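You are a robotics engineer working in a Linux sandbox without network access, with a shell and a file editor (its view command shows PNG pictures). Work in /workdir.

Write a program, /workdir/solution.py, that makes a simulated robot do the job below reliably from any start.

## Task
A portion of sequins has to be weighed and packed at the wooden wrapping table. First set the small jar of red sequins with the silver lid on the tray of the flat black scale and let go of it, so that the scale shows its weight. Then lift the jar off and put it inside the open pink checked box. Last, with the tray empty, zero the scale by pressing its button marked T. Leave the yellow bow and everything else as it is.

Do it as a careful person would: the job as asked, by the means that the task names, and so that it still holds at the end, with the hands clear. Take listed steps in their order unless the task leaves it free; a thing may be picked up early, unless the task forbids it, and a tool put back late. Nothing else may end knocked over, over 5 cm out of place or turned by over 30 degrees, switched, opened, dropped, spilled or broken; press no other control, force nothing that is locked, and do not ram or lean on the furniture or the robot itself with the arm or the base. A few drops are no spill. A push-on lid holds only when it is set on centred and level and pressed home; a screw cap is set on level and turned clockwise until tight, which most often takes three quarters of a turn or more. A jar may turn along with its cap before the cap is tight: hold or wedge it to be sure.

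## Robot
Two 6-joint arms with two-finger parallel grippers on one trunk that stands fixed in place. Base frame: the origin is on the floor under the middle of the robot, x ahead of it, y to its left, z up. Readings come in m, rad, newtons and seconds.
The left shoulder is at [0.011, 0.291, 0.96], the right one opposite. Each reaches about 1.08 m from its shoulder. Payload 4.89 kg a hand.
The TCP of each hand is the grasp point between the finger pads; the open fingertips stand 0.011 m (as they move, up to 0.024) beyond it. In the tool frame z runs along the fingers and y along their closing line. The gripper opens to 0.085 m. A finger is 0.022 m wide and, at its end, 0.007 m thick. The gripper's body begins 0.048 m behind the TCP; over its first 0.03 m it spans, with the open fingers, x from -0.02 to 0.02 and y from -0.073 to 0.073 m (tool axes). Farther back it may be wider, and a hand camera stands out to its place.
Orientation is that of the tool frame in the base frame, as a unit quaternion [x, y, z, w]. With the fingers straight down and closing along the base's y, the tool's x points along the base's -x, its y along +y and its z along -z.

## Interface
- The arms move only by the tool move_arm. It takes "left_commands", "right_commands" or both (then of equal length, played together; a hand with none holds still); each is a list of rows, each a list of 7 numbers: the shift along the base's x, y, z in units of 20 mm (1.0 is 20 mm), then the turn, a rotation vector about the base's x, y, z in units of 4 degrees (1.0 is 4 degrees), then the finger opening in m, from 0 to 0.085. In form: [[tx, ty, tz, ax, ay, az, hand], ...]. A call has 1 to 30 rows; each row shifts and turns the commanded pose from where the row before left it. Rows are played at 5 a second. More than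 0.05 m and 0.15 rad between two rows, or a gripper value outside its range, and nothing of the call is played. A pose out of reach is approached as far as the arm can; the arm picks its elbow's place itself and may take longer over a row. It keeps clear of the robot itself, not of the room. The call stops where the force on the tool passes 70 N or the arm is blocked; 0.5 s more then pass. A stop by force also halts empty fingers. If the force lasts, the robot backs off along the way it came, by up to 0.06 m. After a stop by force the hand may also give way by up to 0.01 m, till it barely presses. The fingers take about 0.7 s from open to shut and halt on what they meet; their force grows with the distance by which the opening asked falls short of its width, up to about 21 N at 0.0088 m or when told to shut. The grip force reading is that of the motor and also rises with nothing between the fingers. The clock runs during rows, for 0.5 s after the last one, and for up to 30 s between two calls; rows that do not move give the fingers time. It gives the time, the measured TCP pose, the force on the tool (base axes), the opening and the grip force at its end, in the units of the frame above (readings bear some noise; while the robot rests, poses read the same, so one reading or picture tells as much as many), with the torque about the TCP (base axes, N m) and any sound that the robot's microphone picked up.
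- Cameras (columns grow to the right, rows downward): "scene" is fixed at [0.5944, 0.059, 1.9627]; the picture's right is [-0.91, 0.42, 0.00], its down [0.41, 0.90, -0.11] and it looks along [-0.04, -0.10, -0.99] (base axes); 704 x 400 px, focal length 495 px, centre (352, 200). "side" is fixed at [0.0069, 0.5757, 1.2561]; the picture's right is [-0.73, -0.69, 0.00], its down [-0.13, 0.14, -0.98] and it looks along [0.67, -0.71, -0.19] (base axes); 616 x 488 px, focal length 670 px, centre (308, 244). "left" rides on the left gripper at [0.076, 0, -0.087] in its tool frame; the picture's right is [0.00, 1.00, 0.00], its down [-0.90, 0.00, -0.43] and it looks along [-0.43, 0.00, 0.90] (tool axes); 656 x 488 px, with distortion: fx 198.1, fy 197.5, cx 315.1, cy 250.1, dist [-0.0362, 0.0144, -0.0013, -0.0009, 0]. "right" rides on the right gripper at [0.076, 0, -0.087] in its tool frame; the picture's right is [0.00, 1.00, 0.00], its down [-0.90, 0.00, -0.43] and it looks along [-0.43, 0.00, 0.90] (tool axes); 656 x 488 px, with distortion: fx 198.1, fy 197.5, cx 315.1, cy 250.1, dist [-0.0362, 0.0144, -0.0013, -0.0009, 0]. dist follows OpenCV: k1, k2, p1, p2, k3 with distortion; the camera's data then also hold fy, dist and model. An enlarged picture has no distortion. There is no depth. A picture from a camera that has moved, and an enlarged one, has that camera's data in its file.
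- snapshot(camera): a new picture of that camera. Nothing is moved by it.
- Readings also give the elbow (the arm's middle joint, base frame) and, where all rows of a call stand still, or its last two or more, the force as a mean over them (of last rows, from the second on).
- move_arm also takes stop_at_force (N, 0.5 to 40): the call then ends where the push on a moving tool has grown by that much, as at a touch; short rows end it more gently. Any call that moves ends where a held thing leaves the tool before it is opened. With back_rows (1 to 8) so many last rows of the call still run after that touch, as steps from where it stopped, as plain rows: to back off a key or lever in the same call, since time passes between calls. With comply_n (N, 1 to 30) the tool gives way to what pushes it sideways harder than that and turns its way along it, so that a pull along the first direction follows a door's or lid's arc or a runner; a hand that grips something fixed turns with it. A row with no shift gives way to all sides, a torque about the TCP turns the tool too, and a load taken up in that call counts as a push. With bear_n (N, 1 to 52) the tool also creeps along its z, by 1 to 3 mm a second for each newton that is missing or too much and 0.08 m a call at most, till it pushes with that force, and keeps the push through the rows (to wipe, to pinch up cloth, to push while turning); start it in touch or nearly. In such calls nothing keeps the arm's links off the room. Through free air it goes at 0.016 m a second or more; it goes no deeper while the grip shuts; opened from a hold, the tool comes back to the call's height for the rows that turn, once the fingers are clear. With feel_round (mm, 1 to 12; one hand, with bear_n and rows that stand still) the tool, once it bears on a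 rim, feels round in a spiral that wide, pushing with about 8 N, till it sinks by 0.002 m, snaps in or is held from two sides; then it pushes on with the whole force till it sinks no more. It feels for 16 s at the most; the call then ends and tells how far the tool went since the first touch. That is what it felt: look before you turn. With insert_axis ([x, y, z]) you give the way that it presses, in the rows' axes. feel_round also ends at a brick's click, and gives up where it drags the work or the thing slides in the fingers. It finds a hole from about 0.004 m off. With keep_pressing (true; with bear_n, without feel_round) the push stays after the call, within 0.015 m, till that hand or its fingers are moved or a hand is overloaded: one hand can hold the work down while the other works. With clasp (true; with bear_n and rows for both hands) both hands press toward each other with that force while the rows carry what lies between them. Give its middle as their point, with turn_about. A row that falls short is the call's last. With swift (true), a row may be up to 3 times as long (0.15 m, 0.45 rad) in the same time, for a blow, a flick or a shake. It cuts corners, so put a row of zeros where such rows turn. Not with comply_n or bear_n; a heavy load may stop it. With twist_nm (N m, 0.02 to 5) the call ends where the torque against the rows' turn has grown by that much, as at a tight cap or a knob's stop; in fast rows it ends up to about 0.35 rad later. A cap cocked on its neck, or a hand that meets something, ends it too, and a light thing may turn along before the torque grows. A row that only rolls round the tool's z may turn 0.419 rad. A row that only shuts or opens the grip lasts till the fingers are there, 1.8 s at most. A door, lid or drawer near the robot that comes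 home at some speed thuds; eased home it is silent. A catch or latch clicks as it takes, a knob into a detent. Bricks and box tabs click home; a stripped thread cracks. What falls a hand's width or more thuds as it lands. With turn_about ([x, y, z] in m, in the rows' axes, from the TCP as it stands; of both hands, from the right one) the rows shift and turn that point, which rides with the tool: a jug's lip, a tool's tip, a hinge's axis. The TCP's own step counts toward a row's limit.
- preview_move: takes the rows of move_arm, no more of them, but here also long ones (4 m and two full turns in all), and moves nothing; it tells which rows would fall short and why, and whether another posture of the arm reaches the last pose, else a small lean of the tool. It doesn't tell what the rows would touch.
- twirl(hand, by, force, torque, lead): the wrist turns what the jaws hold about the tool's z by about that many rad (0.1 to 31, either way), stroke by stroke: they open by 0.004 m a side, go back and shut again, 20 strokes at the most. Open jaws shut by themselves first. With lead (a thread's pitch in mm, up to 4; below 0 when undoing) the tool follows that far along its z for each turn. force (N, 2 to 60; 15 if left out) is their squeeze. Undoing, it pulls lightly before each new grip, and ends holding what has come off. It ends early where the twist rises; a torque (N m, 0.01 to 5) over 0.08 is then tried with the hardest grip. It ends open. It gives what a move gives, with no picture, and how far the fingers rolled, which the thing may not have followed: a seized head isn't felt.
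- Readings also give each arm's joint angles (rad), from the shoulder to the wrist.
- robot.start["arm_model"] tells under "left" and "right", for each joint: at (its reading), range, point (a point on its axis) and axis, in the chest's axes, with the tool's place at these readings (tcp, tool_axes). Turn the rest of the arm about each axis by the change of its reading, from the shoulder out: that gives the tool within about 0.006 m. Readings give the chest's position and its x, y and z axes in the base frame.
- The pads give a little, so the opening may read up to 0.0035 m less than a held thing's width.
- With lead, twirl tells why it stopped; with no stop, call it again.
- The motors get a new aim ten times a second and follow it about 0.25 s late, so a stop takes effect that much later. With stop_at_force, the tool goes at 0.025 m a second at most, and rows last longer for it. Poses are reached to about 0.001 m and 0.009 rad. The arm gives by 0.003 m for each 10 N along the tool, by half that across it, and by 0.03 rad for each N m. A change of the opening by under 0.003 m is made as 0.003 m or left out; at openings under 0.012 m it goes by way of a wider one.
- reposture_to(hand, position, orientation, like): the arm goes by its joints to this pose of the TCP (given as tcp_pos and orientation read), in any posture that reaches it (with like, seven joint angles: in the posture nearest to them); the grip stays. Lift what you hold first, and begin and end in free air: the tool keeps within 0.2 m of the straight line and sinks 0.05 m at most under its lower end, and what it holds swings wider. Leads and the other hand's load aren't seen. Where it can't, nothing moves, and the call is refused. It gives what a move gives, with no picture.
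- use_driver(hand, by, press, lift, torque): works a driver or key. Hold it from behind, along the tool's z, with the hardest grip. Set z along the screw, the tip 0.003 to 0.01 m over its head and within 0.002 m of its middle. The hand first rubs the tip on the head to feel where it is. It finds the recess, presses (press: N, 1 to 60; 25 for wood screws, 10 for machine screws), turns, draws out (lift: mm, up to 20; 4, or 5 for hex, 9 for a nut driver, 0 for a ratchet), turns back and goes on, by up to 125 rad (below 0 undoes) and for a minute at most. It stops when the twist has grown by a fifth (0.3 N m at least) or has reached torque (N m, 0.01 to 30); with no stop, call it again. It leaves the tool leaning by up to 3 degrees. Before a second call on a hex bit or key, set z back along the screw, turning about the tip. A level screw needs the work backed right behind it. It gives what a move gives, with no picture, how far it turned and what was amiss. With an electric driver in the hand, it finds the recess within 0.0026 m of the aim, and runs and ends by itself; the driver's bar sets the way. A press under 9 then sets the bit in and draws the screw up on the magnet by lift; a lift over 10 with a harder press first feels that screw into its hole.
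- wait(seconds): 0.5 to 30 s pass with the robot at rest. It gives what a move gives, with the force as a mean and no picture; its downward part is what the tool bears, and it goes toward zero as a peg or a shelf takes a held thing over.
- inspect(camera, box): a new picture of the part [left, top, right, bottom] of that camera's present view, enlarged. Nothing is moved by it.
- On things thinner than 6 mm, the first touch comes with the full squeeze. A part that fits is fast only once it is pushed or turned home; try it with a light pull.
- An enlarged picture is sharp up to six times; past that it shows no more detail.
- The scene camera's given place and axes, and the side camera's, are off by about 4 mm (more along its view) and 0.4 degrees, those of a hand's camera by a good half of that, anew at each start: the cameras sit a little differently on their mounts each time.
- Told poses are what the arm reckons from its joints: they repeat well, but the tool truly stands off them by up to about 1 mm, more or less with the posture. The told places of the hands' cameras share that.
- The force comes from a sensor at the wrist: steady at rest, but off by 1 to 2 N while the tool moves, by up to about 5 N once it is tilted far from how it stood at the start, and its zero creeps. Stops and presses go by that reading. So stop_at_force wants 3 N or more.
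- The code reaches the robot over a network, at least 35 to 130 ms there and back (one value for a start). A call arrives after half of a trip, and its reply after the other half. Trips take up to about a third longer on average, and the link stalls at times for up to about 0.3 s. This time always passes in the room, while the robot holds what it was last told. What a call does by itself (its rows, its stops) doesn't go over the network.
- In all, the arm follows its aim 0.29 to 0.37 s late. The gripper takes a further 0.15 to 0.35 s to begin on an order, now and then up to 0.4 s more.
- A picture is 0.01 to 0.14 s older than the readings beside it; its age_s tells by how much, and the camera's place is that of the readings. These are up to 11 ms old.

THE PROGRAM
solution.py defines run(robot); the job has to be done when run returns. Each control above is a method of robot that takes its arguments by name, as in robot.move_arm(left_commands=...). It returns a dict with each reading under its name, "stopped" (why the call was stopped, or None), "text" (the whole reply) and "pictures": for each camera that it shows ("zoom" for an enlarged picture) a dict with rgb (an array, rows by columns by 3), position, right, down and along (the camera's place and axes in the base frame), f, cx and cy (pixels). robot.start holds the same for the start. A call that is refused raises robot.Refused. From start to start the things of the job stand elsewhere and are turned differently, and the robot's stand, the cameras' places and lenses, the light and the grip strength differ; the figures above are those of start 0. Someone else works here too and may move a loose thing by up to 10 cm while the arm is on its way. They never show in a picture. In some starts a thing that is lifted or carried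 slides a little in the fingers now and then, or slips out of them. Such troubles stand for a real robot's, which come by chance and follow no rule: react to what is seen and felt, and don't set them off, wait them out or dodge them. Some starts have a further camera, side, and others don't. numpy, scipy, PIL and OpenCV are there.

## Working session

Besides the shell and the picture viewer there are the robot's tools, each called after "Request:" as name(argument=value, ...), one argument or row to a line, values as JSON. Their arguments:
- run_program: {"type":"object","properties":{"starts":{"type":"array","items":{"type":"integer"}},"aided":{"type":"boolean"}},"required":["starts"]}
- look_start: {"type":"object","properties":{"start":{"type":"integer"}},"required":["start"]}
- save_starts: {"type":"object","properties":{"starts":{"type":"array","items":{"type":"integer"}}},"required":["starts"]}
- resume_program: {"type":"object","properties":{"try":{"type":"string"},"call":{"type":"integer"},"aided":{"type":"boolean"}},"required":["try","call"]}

Start 0 reads:
time: 0.0
left_tcp_pos: [0.3503, 0.1662, 1.2994]
left_orientation: [0.0, 1.0, 0.0, 0.0]
left_ft_force: [0.0, 0.0, 0.0]
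left_moment: [0.0, 0.0, 0.0]
left_opening: 0.085
left_finger_force: 0.0
left_joint angles: [0.363, -0.222, 0.0, 1.353, 1.131, 1.571, 0.363]
left_elbow: [-0.03, 0.4468, 1.375]
right_tcp_pos: [0.445, -0.1642, 1.2109]
right_orientation: [0.0, 1.0, 0.0, 0.0]
right_ft_force: [0.0, 0.0, 0.0]
right_moment: [0.0, 0.0, 0.0]
right_opening: 0.085
right_finger_force: 0.0
right_joint angles: [0.293, -0.101, 0.0, 1.492, 1.391, 1.571, 0.293]
right_elbow: [0.0171, -0.426, 1.3829]
chest position: [0.0001, -0.0002, 0.9601]
chest axes: [[1.0, 0.0, 0.0], [0.0, 1.0, 0.0], [0.0, 0.0, 1.0]]
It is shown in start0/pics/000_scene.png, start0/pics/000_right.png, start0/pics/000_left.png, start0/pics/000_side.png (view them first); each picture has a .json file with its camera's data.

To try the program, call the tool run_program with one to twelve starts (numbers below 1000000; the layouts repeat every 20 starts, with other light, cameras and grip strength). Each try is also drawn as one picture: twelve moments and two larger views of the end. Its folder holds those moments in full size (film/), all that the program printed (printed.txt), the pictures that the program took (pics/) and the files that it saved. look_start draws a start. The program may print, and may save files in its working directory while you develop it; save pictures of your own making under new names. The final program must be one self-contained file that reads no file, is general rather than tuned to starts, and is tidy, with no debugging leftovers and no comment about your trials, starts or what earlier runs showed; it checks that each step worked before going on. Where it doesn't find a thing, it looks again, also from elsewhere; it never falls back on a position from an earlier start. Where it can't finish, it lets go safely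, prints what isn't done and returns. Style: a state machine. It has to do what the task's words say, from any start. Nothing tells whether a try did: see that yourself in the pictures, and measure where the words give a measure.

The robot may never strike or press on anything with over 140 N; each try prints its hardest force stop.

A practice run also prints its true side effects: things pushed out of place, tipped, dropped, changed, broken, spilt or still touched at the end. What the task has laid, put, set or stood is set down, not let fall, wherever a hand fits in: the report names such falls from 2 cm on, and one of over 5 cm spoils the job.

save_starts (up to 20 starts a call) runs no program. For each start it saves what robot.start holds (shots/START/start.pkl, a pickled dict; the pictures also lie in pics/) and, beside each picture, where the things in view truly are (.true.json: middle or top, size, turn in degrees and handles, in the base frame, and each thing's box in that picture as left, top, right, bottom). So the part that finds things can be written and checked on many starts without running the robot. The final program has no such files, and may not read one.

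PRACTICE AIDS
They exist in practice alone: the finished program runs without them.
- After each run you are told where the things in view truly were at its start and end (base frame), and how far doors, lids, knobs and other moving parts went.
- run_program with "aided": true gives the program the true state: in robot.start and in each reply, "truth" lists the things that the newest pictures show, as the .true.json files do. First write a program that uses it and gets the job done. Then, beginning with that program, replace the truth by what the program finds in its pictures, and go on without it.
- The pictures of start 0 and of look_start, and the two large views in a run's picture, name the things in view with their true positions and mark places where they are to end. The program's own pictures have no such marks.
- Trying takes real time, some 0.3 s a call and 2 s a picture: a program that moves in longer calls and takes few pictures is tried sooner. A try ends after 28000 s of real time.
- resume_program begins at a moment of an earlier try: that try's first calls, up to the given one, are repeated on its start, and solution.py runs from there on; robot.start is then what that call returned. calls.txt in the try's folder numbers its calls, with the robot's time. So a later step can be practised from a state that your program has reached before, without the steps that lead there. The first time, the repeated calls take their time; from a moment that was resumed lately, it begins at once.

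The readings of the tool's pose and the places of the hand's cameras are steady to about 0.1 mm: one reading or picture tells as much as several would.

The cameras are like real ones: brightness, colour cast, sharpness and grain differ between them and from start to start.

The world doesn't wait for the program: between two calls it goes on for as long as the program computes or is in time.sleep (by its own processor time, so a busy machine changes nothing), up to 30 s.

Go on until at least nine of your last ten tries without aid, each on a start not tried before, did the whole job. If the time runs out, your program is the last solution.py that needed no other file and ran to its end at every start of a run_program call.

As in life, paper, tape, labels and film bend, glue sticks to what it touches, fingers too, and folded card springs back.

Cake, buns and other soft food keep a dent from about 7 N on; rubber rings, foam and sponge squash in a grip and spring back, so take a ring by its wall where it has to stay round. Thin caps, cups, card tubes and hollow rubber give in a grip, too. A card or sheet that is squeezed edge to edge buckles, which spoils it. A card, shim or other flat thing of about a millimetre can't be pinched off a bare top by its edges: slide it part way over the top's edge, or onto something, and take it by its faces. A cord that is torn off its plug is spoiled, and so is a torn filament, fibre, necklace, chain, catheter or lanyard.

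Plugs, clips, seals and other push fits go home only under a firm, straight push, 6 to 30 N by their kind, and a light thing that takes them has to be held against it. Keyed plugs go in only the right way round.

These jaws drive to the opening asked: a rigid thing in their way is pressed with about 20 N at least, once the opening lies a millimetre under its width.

```bash
cd /workdir; ls -laR . | head -50; for f in start0/pics/*.json; do echo $f; cat $f; echo; done; python3 -c "import cv2, numpy, scipy, PIL; print(cv2.__version__, numpy.__version__, scipy.__version__, PIL.__version__)"; nproc; free -g
```

```text
.:
total 16
drwxr-xr-x  4 agent agent 4096 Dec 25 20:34 .
drwxr-xr-x 22 root  root  4096 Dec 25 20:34 ..
drwxr-xr-x  2 agent agent 4096 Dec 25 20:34 pics
drwxr-xr-x  3 agent agent 4096 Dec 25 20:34 start0

./pics:
total 8
drwxr-xr-x 2 agent agent 4096 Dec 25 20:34 .
drwxr-xr-x 4 agent agent 4096 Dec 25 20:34 ..

./start0:
total 12
drwxr-xr-x 3 agent agent 4096 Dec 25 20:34 .
drwxr-xr-x 4 agent agent 4096 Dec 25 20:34 ..
drwxr-xr-x 2 agent agent 4096 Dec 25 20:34 pics

./start0/pics:
total 1840
drwxr-xr-x 2 agent agent   4096 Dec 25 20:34 .
drwxr-xr-x 3 agent agent   4096 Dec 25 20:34 ..
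-rw-r--r-- 1 agent agent    275 Jan  1  1970 000_left.json
-rw-r--r-- 1 agent agent 446507 Jan  1  1970 000_left.png
-rw-r--r-- 1 agent agent    274 Jan  1  1970 000_right.json
-rw-r--r-- 1 agent agent 453752 Jan  1  1970 000_right.png
-rw-r--r-- 1 agent agent    196 Jan  1  1970 000_scene.json
-rw-r--r-- 1 agent agent 463746 Jan  1  1970 000_scene.png
-rw-r--r-- 1 agent agent    198 Jan  1  1970 000_side.json
-rw-r--r-- 1 agent agent 484287 Jan  1  1970 000_side.png
start0/pics/000_left.json
{"position": [0.2737, 0.1666, 1.3858], "right": [0.0011, 1.0, -0.0009], "down": [0.903, -0.0006, 0.4297], "along": [0.4297, -0.0013, -0.903], "f": 198.1, "cx": 315.1, "cy": 250.1, "fy": 197.5, "dist": [-0.0362, 0.0144, -0.0013, -0.0009, 0], "model": "radial", "age_s": 0.021}
start0/pics/000_right.json
{"position": [0.3694, -0.1642, 1.2987], "right": [0.0008, 1.0, -0.0013], "down": [0.9028, -0.0002, 0.43], "along": [0.43, -0.0015, -0.9028], "f": 198.1, "cx": 315.1, "cy": 250.1, "fy": 197.5, "dist": [-0.0362, 0.0144, -0.0013, -0.0009, 0], "model": "radial", "age_s": 0.028}
start0/pics/000_scene.json
{"position": [0.5944, 0.059, 1.9627], "right": [-0.909, 0.4168, 0.0], "down": [0.4144, 0.9038, -0.1069], "along": [-0.0446, -0.0972, -0.9943], "f": 495.0, "cx": 352.0, "cy": 200.0, "age_s": 0.019}
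start0/pics/000_side.json
{"position": [0.0069, 0.5757, 1.2561], "right": [-0.7271, -0.6865, 0.0], "down": [-0.1307, 0.1384, -0.9817], "along": [0.674, -0.7138, -0.1903], "f": 670.4, "cx": 308.0, "cy": 244.0, "age_s": 0.046}
4.12.0 2.3.5 1.16.1 12.3.0
2
               total        used        free      shared  buff/cache   available
Mem:               3           0           3           0           0           3
Swap:              0           0           0
```

View /workdir/start0/pics/000_scene.png

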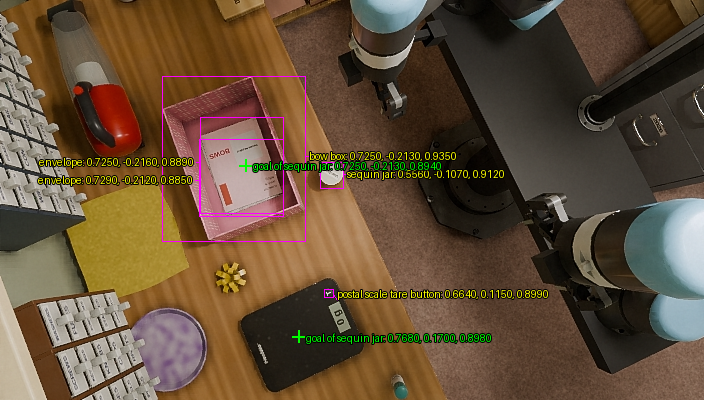

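View /workdir/start0/pics/000_right.png

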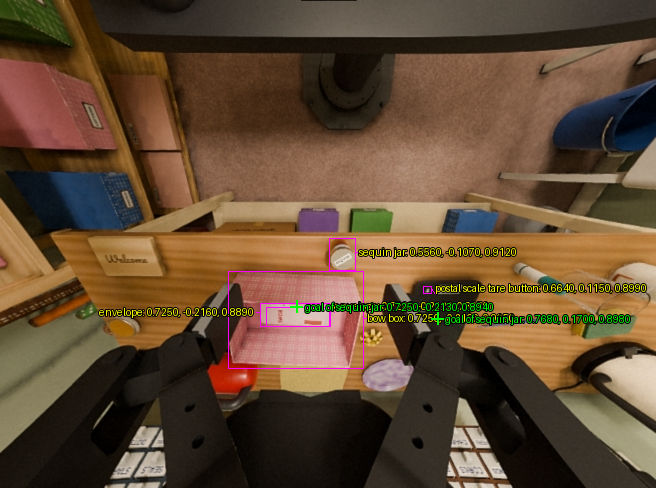

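View /workdir/start0/pics/000_left.png

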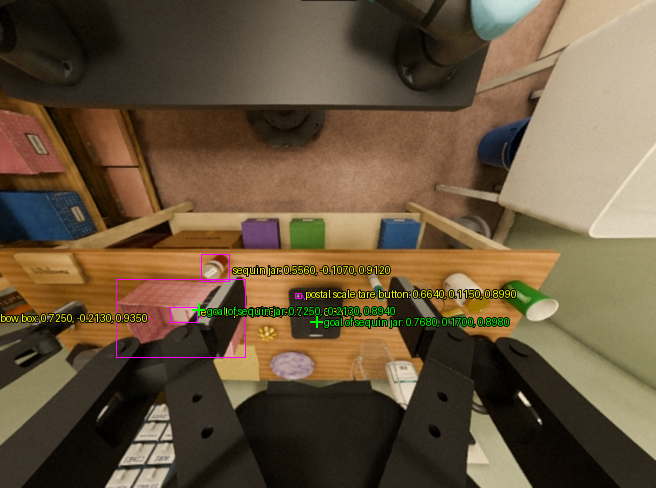

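View /workdir/start0/pics/000_side.png

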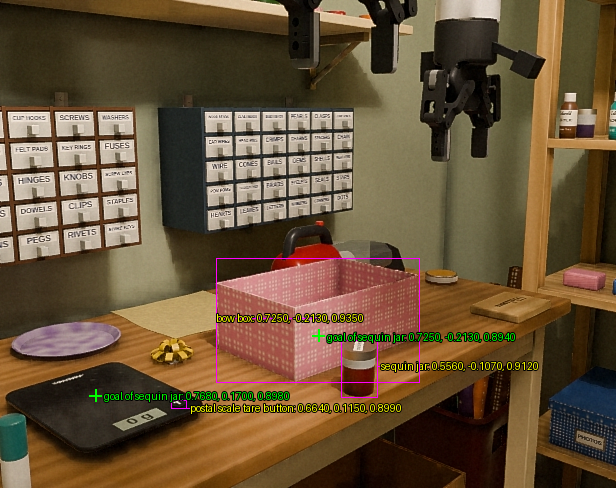

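Request:
save_starts(
  starts=[0,1,2,3,4,5,6,7,8,9,10,11,12,13,14,15,16,17,18,19],
)

```text
shots/0: start.pkl, pics/000_scene.true.json, pics/000_right.true.json, pics/000_left.true.json, pics/000_side.true.json
shots/1: start.pkl, pics/000_scene.true.json, pics/000_right.true.json, pics/000_left.true.json, pics/000_side.true.json
shots/2: start.pkl, pics/000_scene.true.json, pics/000_right.true.json, pics/000_left.true.json, pics/000_side.true.json
shots/3: start.pkl, pics/000_scene.true.json, pics/000_right.true.json, pics/000_left.true.json, pics/000_side.true.json
shots/4: start.pkl, pics/000_scene.true.json, pics/000_right.true.json, pics/000_left.true.json, pics/000_side.true.json
shots/5: start.pkl, pics/000_scene.true.json, pics/000_right.true.json, pics/000_left.true.json, pics/000_side.true.json
shots/6: start.pkl, pics/000_scene.true.json, pics/000_right.true.json, pics/000_left.true.json, pics/000_side.true.json
shots/7: start.pkl, pics/000_scene.true.json, pics/000_right.true.json, pics/000_left.true.json, pics/000_side.true.json
shots/8: start.pkl, pics/000_scene.true.json, pics/000_right.true.json, pics/000_left.true.json, pics/000_side.true.json
shots/9: start.pkl, pics/000_scene.true.json, pics/000_right.true.json, pics/000_left.true.json, pics/000_side.true.json
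shots/10: start.pkl, pics/000_scene.true.json, pics/000_right.true.json, pics/000_left.true.json, pics/000_side.true.json
shots/11: start.pkl, pics/000_scene.true.json, pics/000_right.true.json, pics/000_left.true.json, pics/000_side.true.json
shots/12: start.pkl, pics/000_scene.true.json, pics/000_right.true.json, pics/000_left.true.json, pics/000_side.true.json
shots/13: start.pkl, pics/000_scene.true.json, pics/000_right.true.json, pics/000_left.true.json, pics/000_side.true.json
shots/14: start.pkl, pics/000_scene.true.json, pics/000_right.true.json, pics/000_left.true.json, pics/000_side.true.json
shots/15: start.pkl, pics/000_scene.true.json, pics/000_right.true.json, pics/000_left.true.json, pics/000_side.true.json
shots/16: start.pkl, pics/000_scene.true.json, pics/000_right.true.json, pics/000_left.true.json, pics/000_side.true.json
shots/17: start.pkl, pics/000_scene.true.json, pics/000_right.true.json, pics/000_left.true.json, pics/000_side.true.json
shots/18: start.pkl, pics/000_scene.true.json, pics/000_right.true.json, pics/000_left.true.json, pics/000_side.true.json
shots/19: start.pkl, pics/000_scene.true.json, pics/000_right.true.json, pics/000_left.true.json, pics/000_side.true.json
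```

```bash
cd /workdir; ls -R shots/0 shots/1; for f in shots/0/pics/*.true.json; do echo $f; cat $f; echo; done; python3 -c "
import pickle
s=pickle.load(open('shots/0/start.pkl','rb'))
for k,v in s.items():
    if k=='pictures':
        for c,p in v.items():
            print(c,{a:(b.shape if a=='rgb' else b) for a,b in p.items()})
    else: print(repr(k),':',v)
"
```

```text
shots/0:
pics
start.pkl

shots/0/pics:
000_left.json
000_left.png
000_left.true.json
000_right.json
000_right.png
000_right.true.json
000_scene.json
000_scene.png
000_scene.true.json
000_side.json
000_side.png
000_side.true.json

shots/1:
pics
start.pkl

shots/1/pics:
000_left.json
000_left.png
000_left.true.json
000_right.json
000_right.png
000_right.true.json
000_scene.json
000_scene.png
000_scene.true.json
000_side.json
000_side.png
000_side.true.json
shots/0/pics/000_left.true.json
{"time_s": 0.0, "things": [{"name": "sequin jar", "centre": [0.556, -0.107, 0.912], "size": [0.049, 0.047, 0.064], "yaw": 125.0, "tilt": 0, "foot_top_z": [0.88, 0.944], "box": [201, 254, 229, 281]}, {"name": "postal scale pan", "top": [0.768, 0.17, 0.898], "size": [0.146, 0.14], "yaw": -90.0}, {"name": "bow box", "centre": [0.725, -0.213, 0.935], "size": [0.19, 0.28, 0.11], "yaw": -3.0, "tilt": 0, "foot_top_z": [0.88, 0.99], "box": [116, 279, 245, 357]}, {"name": "postal scale tare button", "centre": [0.664, 0.115, 0.899], "handles": [[0.664, 0.115, 0.901]], "moves": "slides", "axis": [0.0, 0.0, -1.0], "now": -0.0, "shut_open": [0.0, 0.002], "box": [295, 293, 301, 298]}, {"name": "envelope", "centre": [0.725, -0.216, 0.889], "size": [0.13, 0.18, 0.004], "yaw": -5.0, "tilt": 0, "foot_top_z": [0.887, 0.891], "box": [170, 307, 197, 322]}, {"name": "envelope", "centre": [0.729, -0.212, 0.885], "size": [0.13, 0.18, 0.004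], "yaw": -3.0, "tilt": 0, "foot_top_z": [0.883, 0.887]}]}
shots/0/pics/000_right.true.json
{"time_s": 0.0, "things": [{"name": "sequin jar", "centre": [0.556, -0.107, 0.912], "size": [0.049, 0.047, 0.064], "yaw": 125.0, "tilt": 0, "foot_top_z": [0.88, 0.944], "box": [329, 238, 355, 270]}, {"name": "postal scale pan", "top": [0.768, 0.17, 0.898], "size": [0.146, 0.14], "yaw": -90.0}, {"name": "bow box", "centre": [0.725, -0.213, 0.935], "size": [0.19, 0.28, 0.11], "yaw": -3.0, "tilt": 0, "foot_top_z": [0.88, 0.99], "box": [228, 271, 363, 368]}, {"name": "postal scale tare button", "centre": [0.664, 0.115, 0.899], "handles": [[0.664, 0.115, 0.901]], "moves": "slides", "axis": [0.0, 0.0, -1.0], "now": -0.0, "shut_open": [0.0, 0.002], "box": [423, 286, 431, 293]}, {"name": "envelope", "centre": [0.725, -0.216, 0.889], "size": [0.13, 0.18, 0.004], "yaw": -5.0, "tilt": 0, "foot_top_z": [0.887, 0.891], "box": [260, 303, 329, 326]}, {"name": "envelope", "centre": [0.729, -0.212, 0.885], "size": [0.13, 0.18, 0.004], "yaw": -3.0, "tilt": 0, "foot_top_z": [0.883, 0.887], "box": [266, 307, 330, 326]}]}
shots/0/pics/000_scene.true.json
{"time_s": 0.0, "things": [{"name": "sequin jar", "centre": [0.556, -0.107, 0.912], "size": [0.049, 0.047, 0.064], "yaw": 125.0, "tilt": 0, "foot_top_z": [0.88, 0.944], "box": [320, 162, 343, 188]}, {"name": "postal scale pan", "top": [0.768, 0.17, 0.898], "size": [0.146, 0.14], "yaw": -90.0}, {"name": "bow box", "centre": [0.725, -0.213, 0.935], "size": [0.19, 0.28, 0.11], "yaw": -3.0, "tilt": 0, "foot_top_z": [0.88, 0.99], "box": [162, 76, 305, 241]}, {"name": "postal scale tare button", "centre": [0.664, 0.115, 0.899], "handles": [[0.664, 0.115, 0.901]], "moves": "slides", "axis": [0.0, 0.0, -1.0], "now": -0.0, "shut_open": [0.0, 0.002], "box": [324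, 289, 333, 297]}, {"name": "envelope", "centre": [0.725, -0.216, 0.889], "size": [0.13, 0.18, 0.004], "yaw": -5.0, "tilt": 0, "foot_top_z": [0.887, 0.891], "box": [200, 117, 283, 213]}, {"name": "envelope", "centre": [0.729, -0.212, 0.885], "size": [0.13, 0.18, 0.004], "yaw": -3.0, "tilt": 0, "foot_top_z": [0.883, 0.887], "box": [199, 139, 283, 216]}]}
shots/0/pics/000_side.true.json
{"time_s": 0.0, "things": [{"name": "sequin jar", "centre": [0.556, -0.107, 0.912], "size": [0.049, 0.047, 0.064], "yaw": 125.0, "tilt": 0, "foot_top_z": [0.88, 0.944], "box": [341, 340, 377, 397]}, {"name": "postal scale pan", "top": [0.768, 0.17, 0.898], "size": [0.146, 0.14], "yaw": -90.0}, {"name": "bow box", "centre": [0.725, -0.213, 0.935], "size": [0.19, 0.28, 0.11], "yaw": -3.0, "tilt": 0, "foot_top_z": [0.88, 0.99], "box": [216, 258, 419, 382]}, {"name": "postal scale tare button", "centre": [0.664, 0.115, 0.899], "handles": [[0.664, 0.115, 0.901]], "moves": "slides", "axis": [0.0, 0.0, -1.0], "now": -0.0, "shut_open": [0.0, 0.002], "box": [171, 400, 186, 408]}, {"name": "envelope", "centre": [0.725, -0.216, 0.889], "size": [0.13, 0.18, 0.004], "yaw": -5.0, "tilt": 0, "foot_top_z": [0.887, 0.891]}, {"name": "envelope", "centre": [0.729, -0.212, 0.885], "size": [0.13, 0.18, 0.004], "yaw": -3.0, "tilt": 0, "foot_top_z": [0.883, 0.887]}]}
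'stopped' : None
'text' : time: 0.0
left_tcp_pos: [0.3503, 0.1662, 1.2994]
left_orientation: [0.0, 1.0, 0.0, 0.0]
left_ft_force: [0.0, 0.0, 0.0]
left_moment: [0.0, 0.0, 0.0]
left_opening: 0.085
left_finger_force: 0.0
left_joint angles: [0.363, -0.222, 0.0, 1.353, 1.131, 1.571, 0.363]
left_elbow: [-0.03, 0.4468, 1.375]
right_tcp_pos: [0.445, -0.1642, 1.2109]
right_orientation: [0.0, 1.0, 0.0, 0.0]
right_ft_force: [0.0, 0.0, 0.0]
right_moment: [0.0, 0.0, 0.0]
right_opening: 0.085
right_finger_force: 0.0
right_joint angles: [0.293, -0.101, 0.0, 1.492, 1.391, 1.571, 0.293]
right_elbow: [0.0171, -0.426, 1.3829]
chest position: [0.0001, -0.0002, 0.9601]
chest axes: [[1.0, 0.0, 0.0], [0.0, 1.0, 0.0], [0.0, 0.0, 1.0]]
'time' : 0.0
'left_tcp_pos' : [0.3503, 0.1662, 1.2994]
'left_orientation' : [0.0, 1.0, 0.0, 0.0]
'left_ft_force' : [0.0, 0.0, 0.0]
'left_moment' : [0.0, 0.0, 0.0]
'left_opening' : 0.085
'left_finger_force' : 0.0
'left_joint angles' : [0.363, -0.222, 0.0, 1.353, 1.131, 1.571, 0.363]
'left_elbow' : [-0.03, 0.4468, 1.375]
'right_tcp_pos' : [0.445, -0.1642, 1.2109]
'right_orientation' : [0.0, 1.0, 0.0, 0.0]
'right_ft_force' : [0.0, 0.0, 0.0]
'right_moment' : [0.0, 0.0, 0.0]
'right_opening' : 0.085
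'right_finger_force' : 0.0
'right_joint angles' : [0.293, -0.101, 0.0, 1.492, 1.391, 1.571, 0.293]
'right_elbow' : [0.0171, -0.426, 1.3829]
'chest position' : [0.0001, -0.0002, 0.9601]
'chest axes' : [[1.0, 0.0, 0.0], [0.0, 1.0, 0.0], [0.0, 0.0, 1.0]]
scene {'position': array([0.5944, 0.059 , 1.9627]), 'right': array([-0.909 ,  0.4168,  0.    ]), 'down': array([ 0.4144,  0.9038, -0.1069]), 'along': array([-0.0446, -0.0972, -0.9943]), 'f': 495.0, 'cx': 352.0, 'cy': 200.0, 'age_s': 0.019, 'rgb': (400, 704, 3)}
right {'position': array([ 0.3694, -0.1642,  1.2987]), 'right': array([ 8.0e-04,  1.0e+00, -1.3e-03]), 'down': array([ 9.028e-01, -2.000e-04,  4.300e-01]), 'along': array([ 0.43  , -0.0015, -0.9028]), 'f': 198.1, 'cx': 315.1, 'cy': 250.1, 'fy': 197.5, 'dist': array([-0.0362,  0.0144, -0.0013, -0.0009,  0.    ]), 'model': 'radial', 'age_s': 0.028, 'rgb': (488, 656, 3)}
left {'position': array([0.2737, 0.1666, 1.3858]), 'right': array([ 1.1e-03,  1.0e+00, -9.0e-04]), 'down': array([ 9.030e-01, -6.000e-04,  4.297e-01]), 'along': array([ 0.4297, -0.0013, -0.903 ]), 'f': 198.1, 'cx': 315.1, 'cy': 250.1, 'fy': 197.5, 'dist': array([-0.0362,  0.0144, -0.0013, -0.0009,  0.    ]), 'model': 'radial', 'age_s': 0.021, 'rgb': (488, 656, 3)}
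side {'position': array([0.0069, 0.5757, 1.2561]), 'right': array([-0.7271, -0.6865,  0.    ]), 'down': array([-0.1307,  0.1384, -0.9817]), 'along': array([ 0.674 , -0.7138, -0.1903]), 'f': 670.4, 'cx': 308.0, 'cy': 244.0, 'age_s': 0.046, 'rgb': (488, 616, 3)}
'arm_model' : {'left': {'at': [0.3632, -0.22078, 0.0, 1.35263, 1.13115, 1.57062, 0.36268], 'range': [[-2.96706, 2.96706], [-1.65806, 1.95477], [0.0, 0.0], [0.03491, 2.86234], [-1.15192, 4.76475], [-2.96706, 2.96706], [-3.05433, 3.05433]], 'point': [[0.06, 0.42, 0.0], [0.011, 0.291, 0.0], [0.011, 0.291, 0.0], [-0.0295, 0.4465, 0.4147], [0.3022, 0.3205, 0.5813], [0.2571, 0.2018, 0.5813], [0.3505, 0.1663, 0.4813]], 'axis': [[0.0, 0.0, -1.0], [0.3552, 0.9348, 0.0], [0.0, 0.0, 0.0], [0.3552, 0.9348, 0.0], [-0.3552, -0.9348, 0.0], [0.9348, -0.3552, -0.0006], [0.0006, 0.0, 1.0]], 'slides': [False, False, False, False, False, False, False], 'tcp': [0.3504, 0.1663, 0.3392], 'tool_axes': [[-1.0, 0.0005, 0.0006], [0.0005, 1.0, 0.0], [-0.0006, 0.0, -1.0]]}, 'right': {'at': [0.29252, -0.10193, 0.0, 1.49295, 1.39103, 1.57115, 0.29252], 'range': [[-2.96706, 2.96706], [-1.65806, 1.95477], [0.0, 0.0], [0.03491, 2.86234], [-1.15192, 4.76475], [-2.96706, 2.96706], [-3.05433, 3.05433]], 'point': [[0.06, -0.42, 0.0], [0.0202, -0.2879, 0.0], [0.0202, -0.2879, 0.0], [0.0166, -0.4258, 0.4228], [0.3859, -0.3146, 0.4929], [0.3493, -0.193, 0.4929], [0.445, -0.1642, 0.3929]], 'axis': [[0.0, 0.0, 1.0], [-0.2883, 0.9575, 0.0], [0.0, 0.0, 0.0], [-0.2883, 0.9575, 0.0], [0.2883, -0.9575, 0.0], [-0.9575, -0.2883, 0.0001], [0.0, -0.0003, -1.0]], 'slides': [False, False, False, False, False, False, False], 'tcp': [0.445, -0.1642, 0.2508], 'tool_axes': [[-1.0, 0.0001, 0.0], [0.0001, 1.0, -0.0003], [0.0, -0.0003, -1.0]]}}
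```

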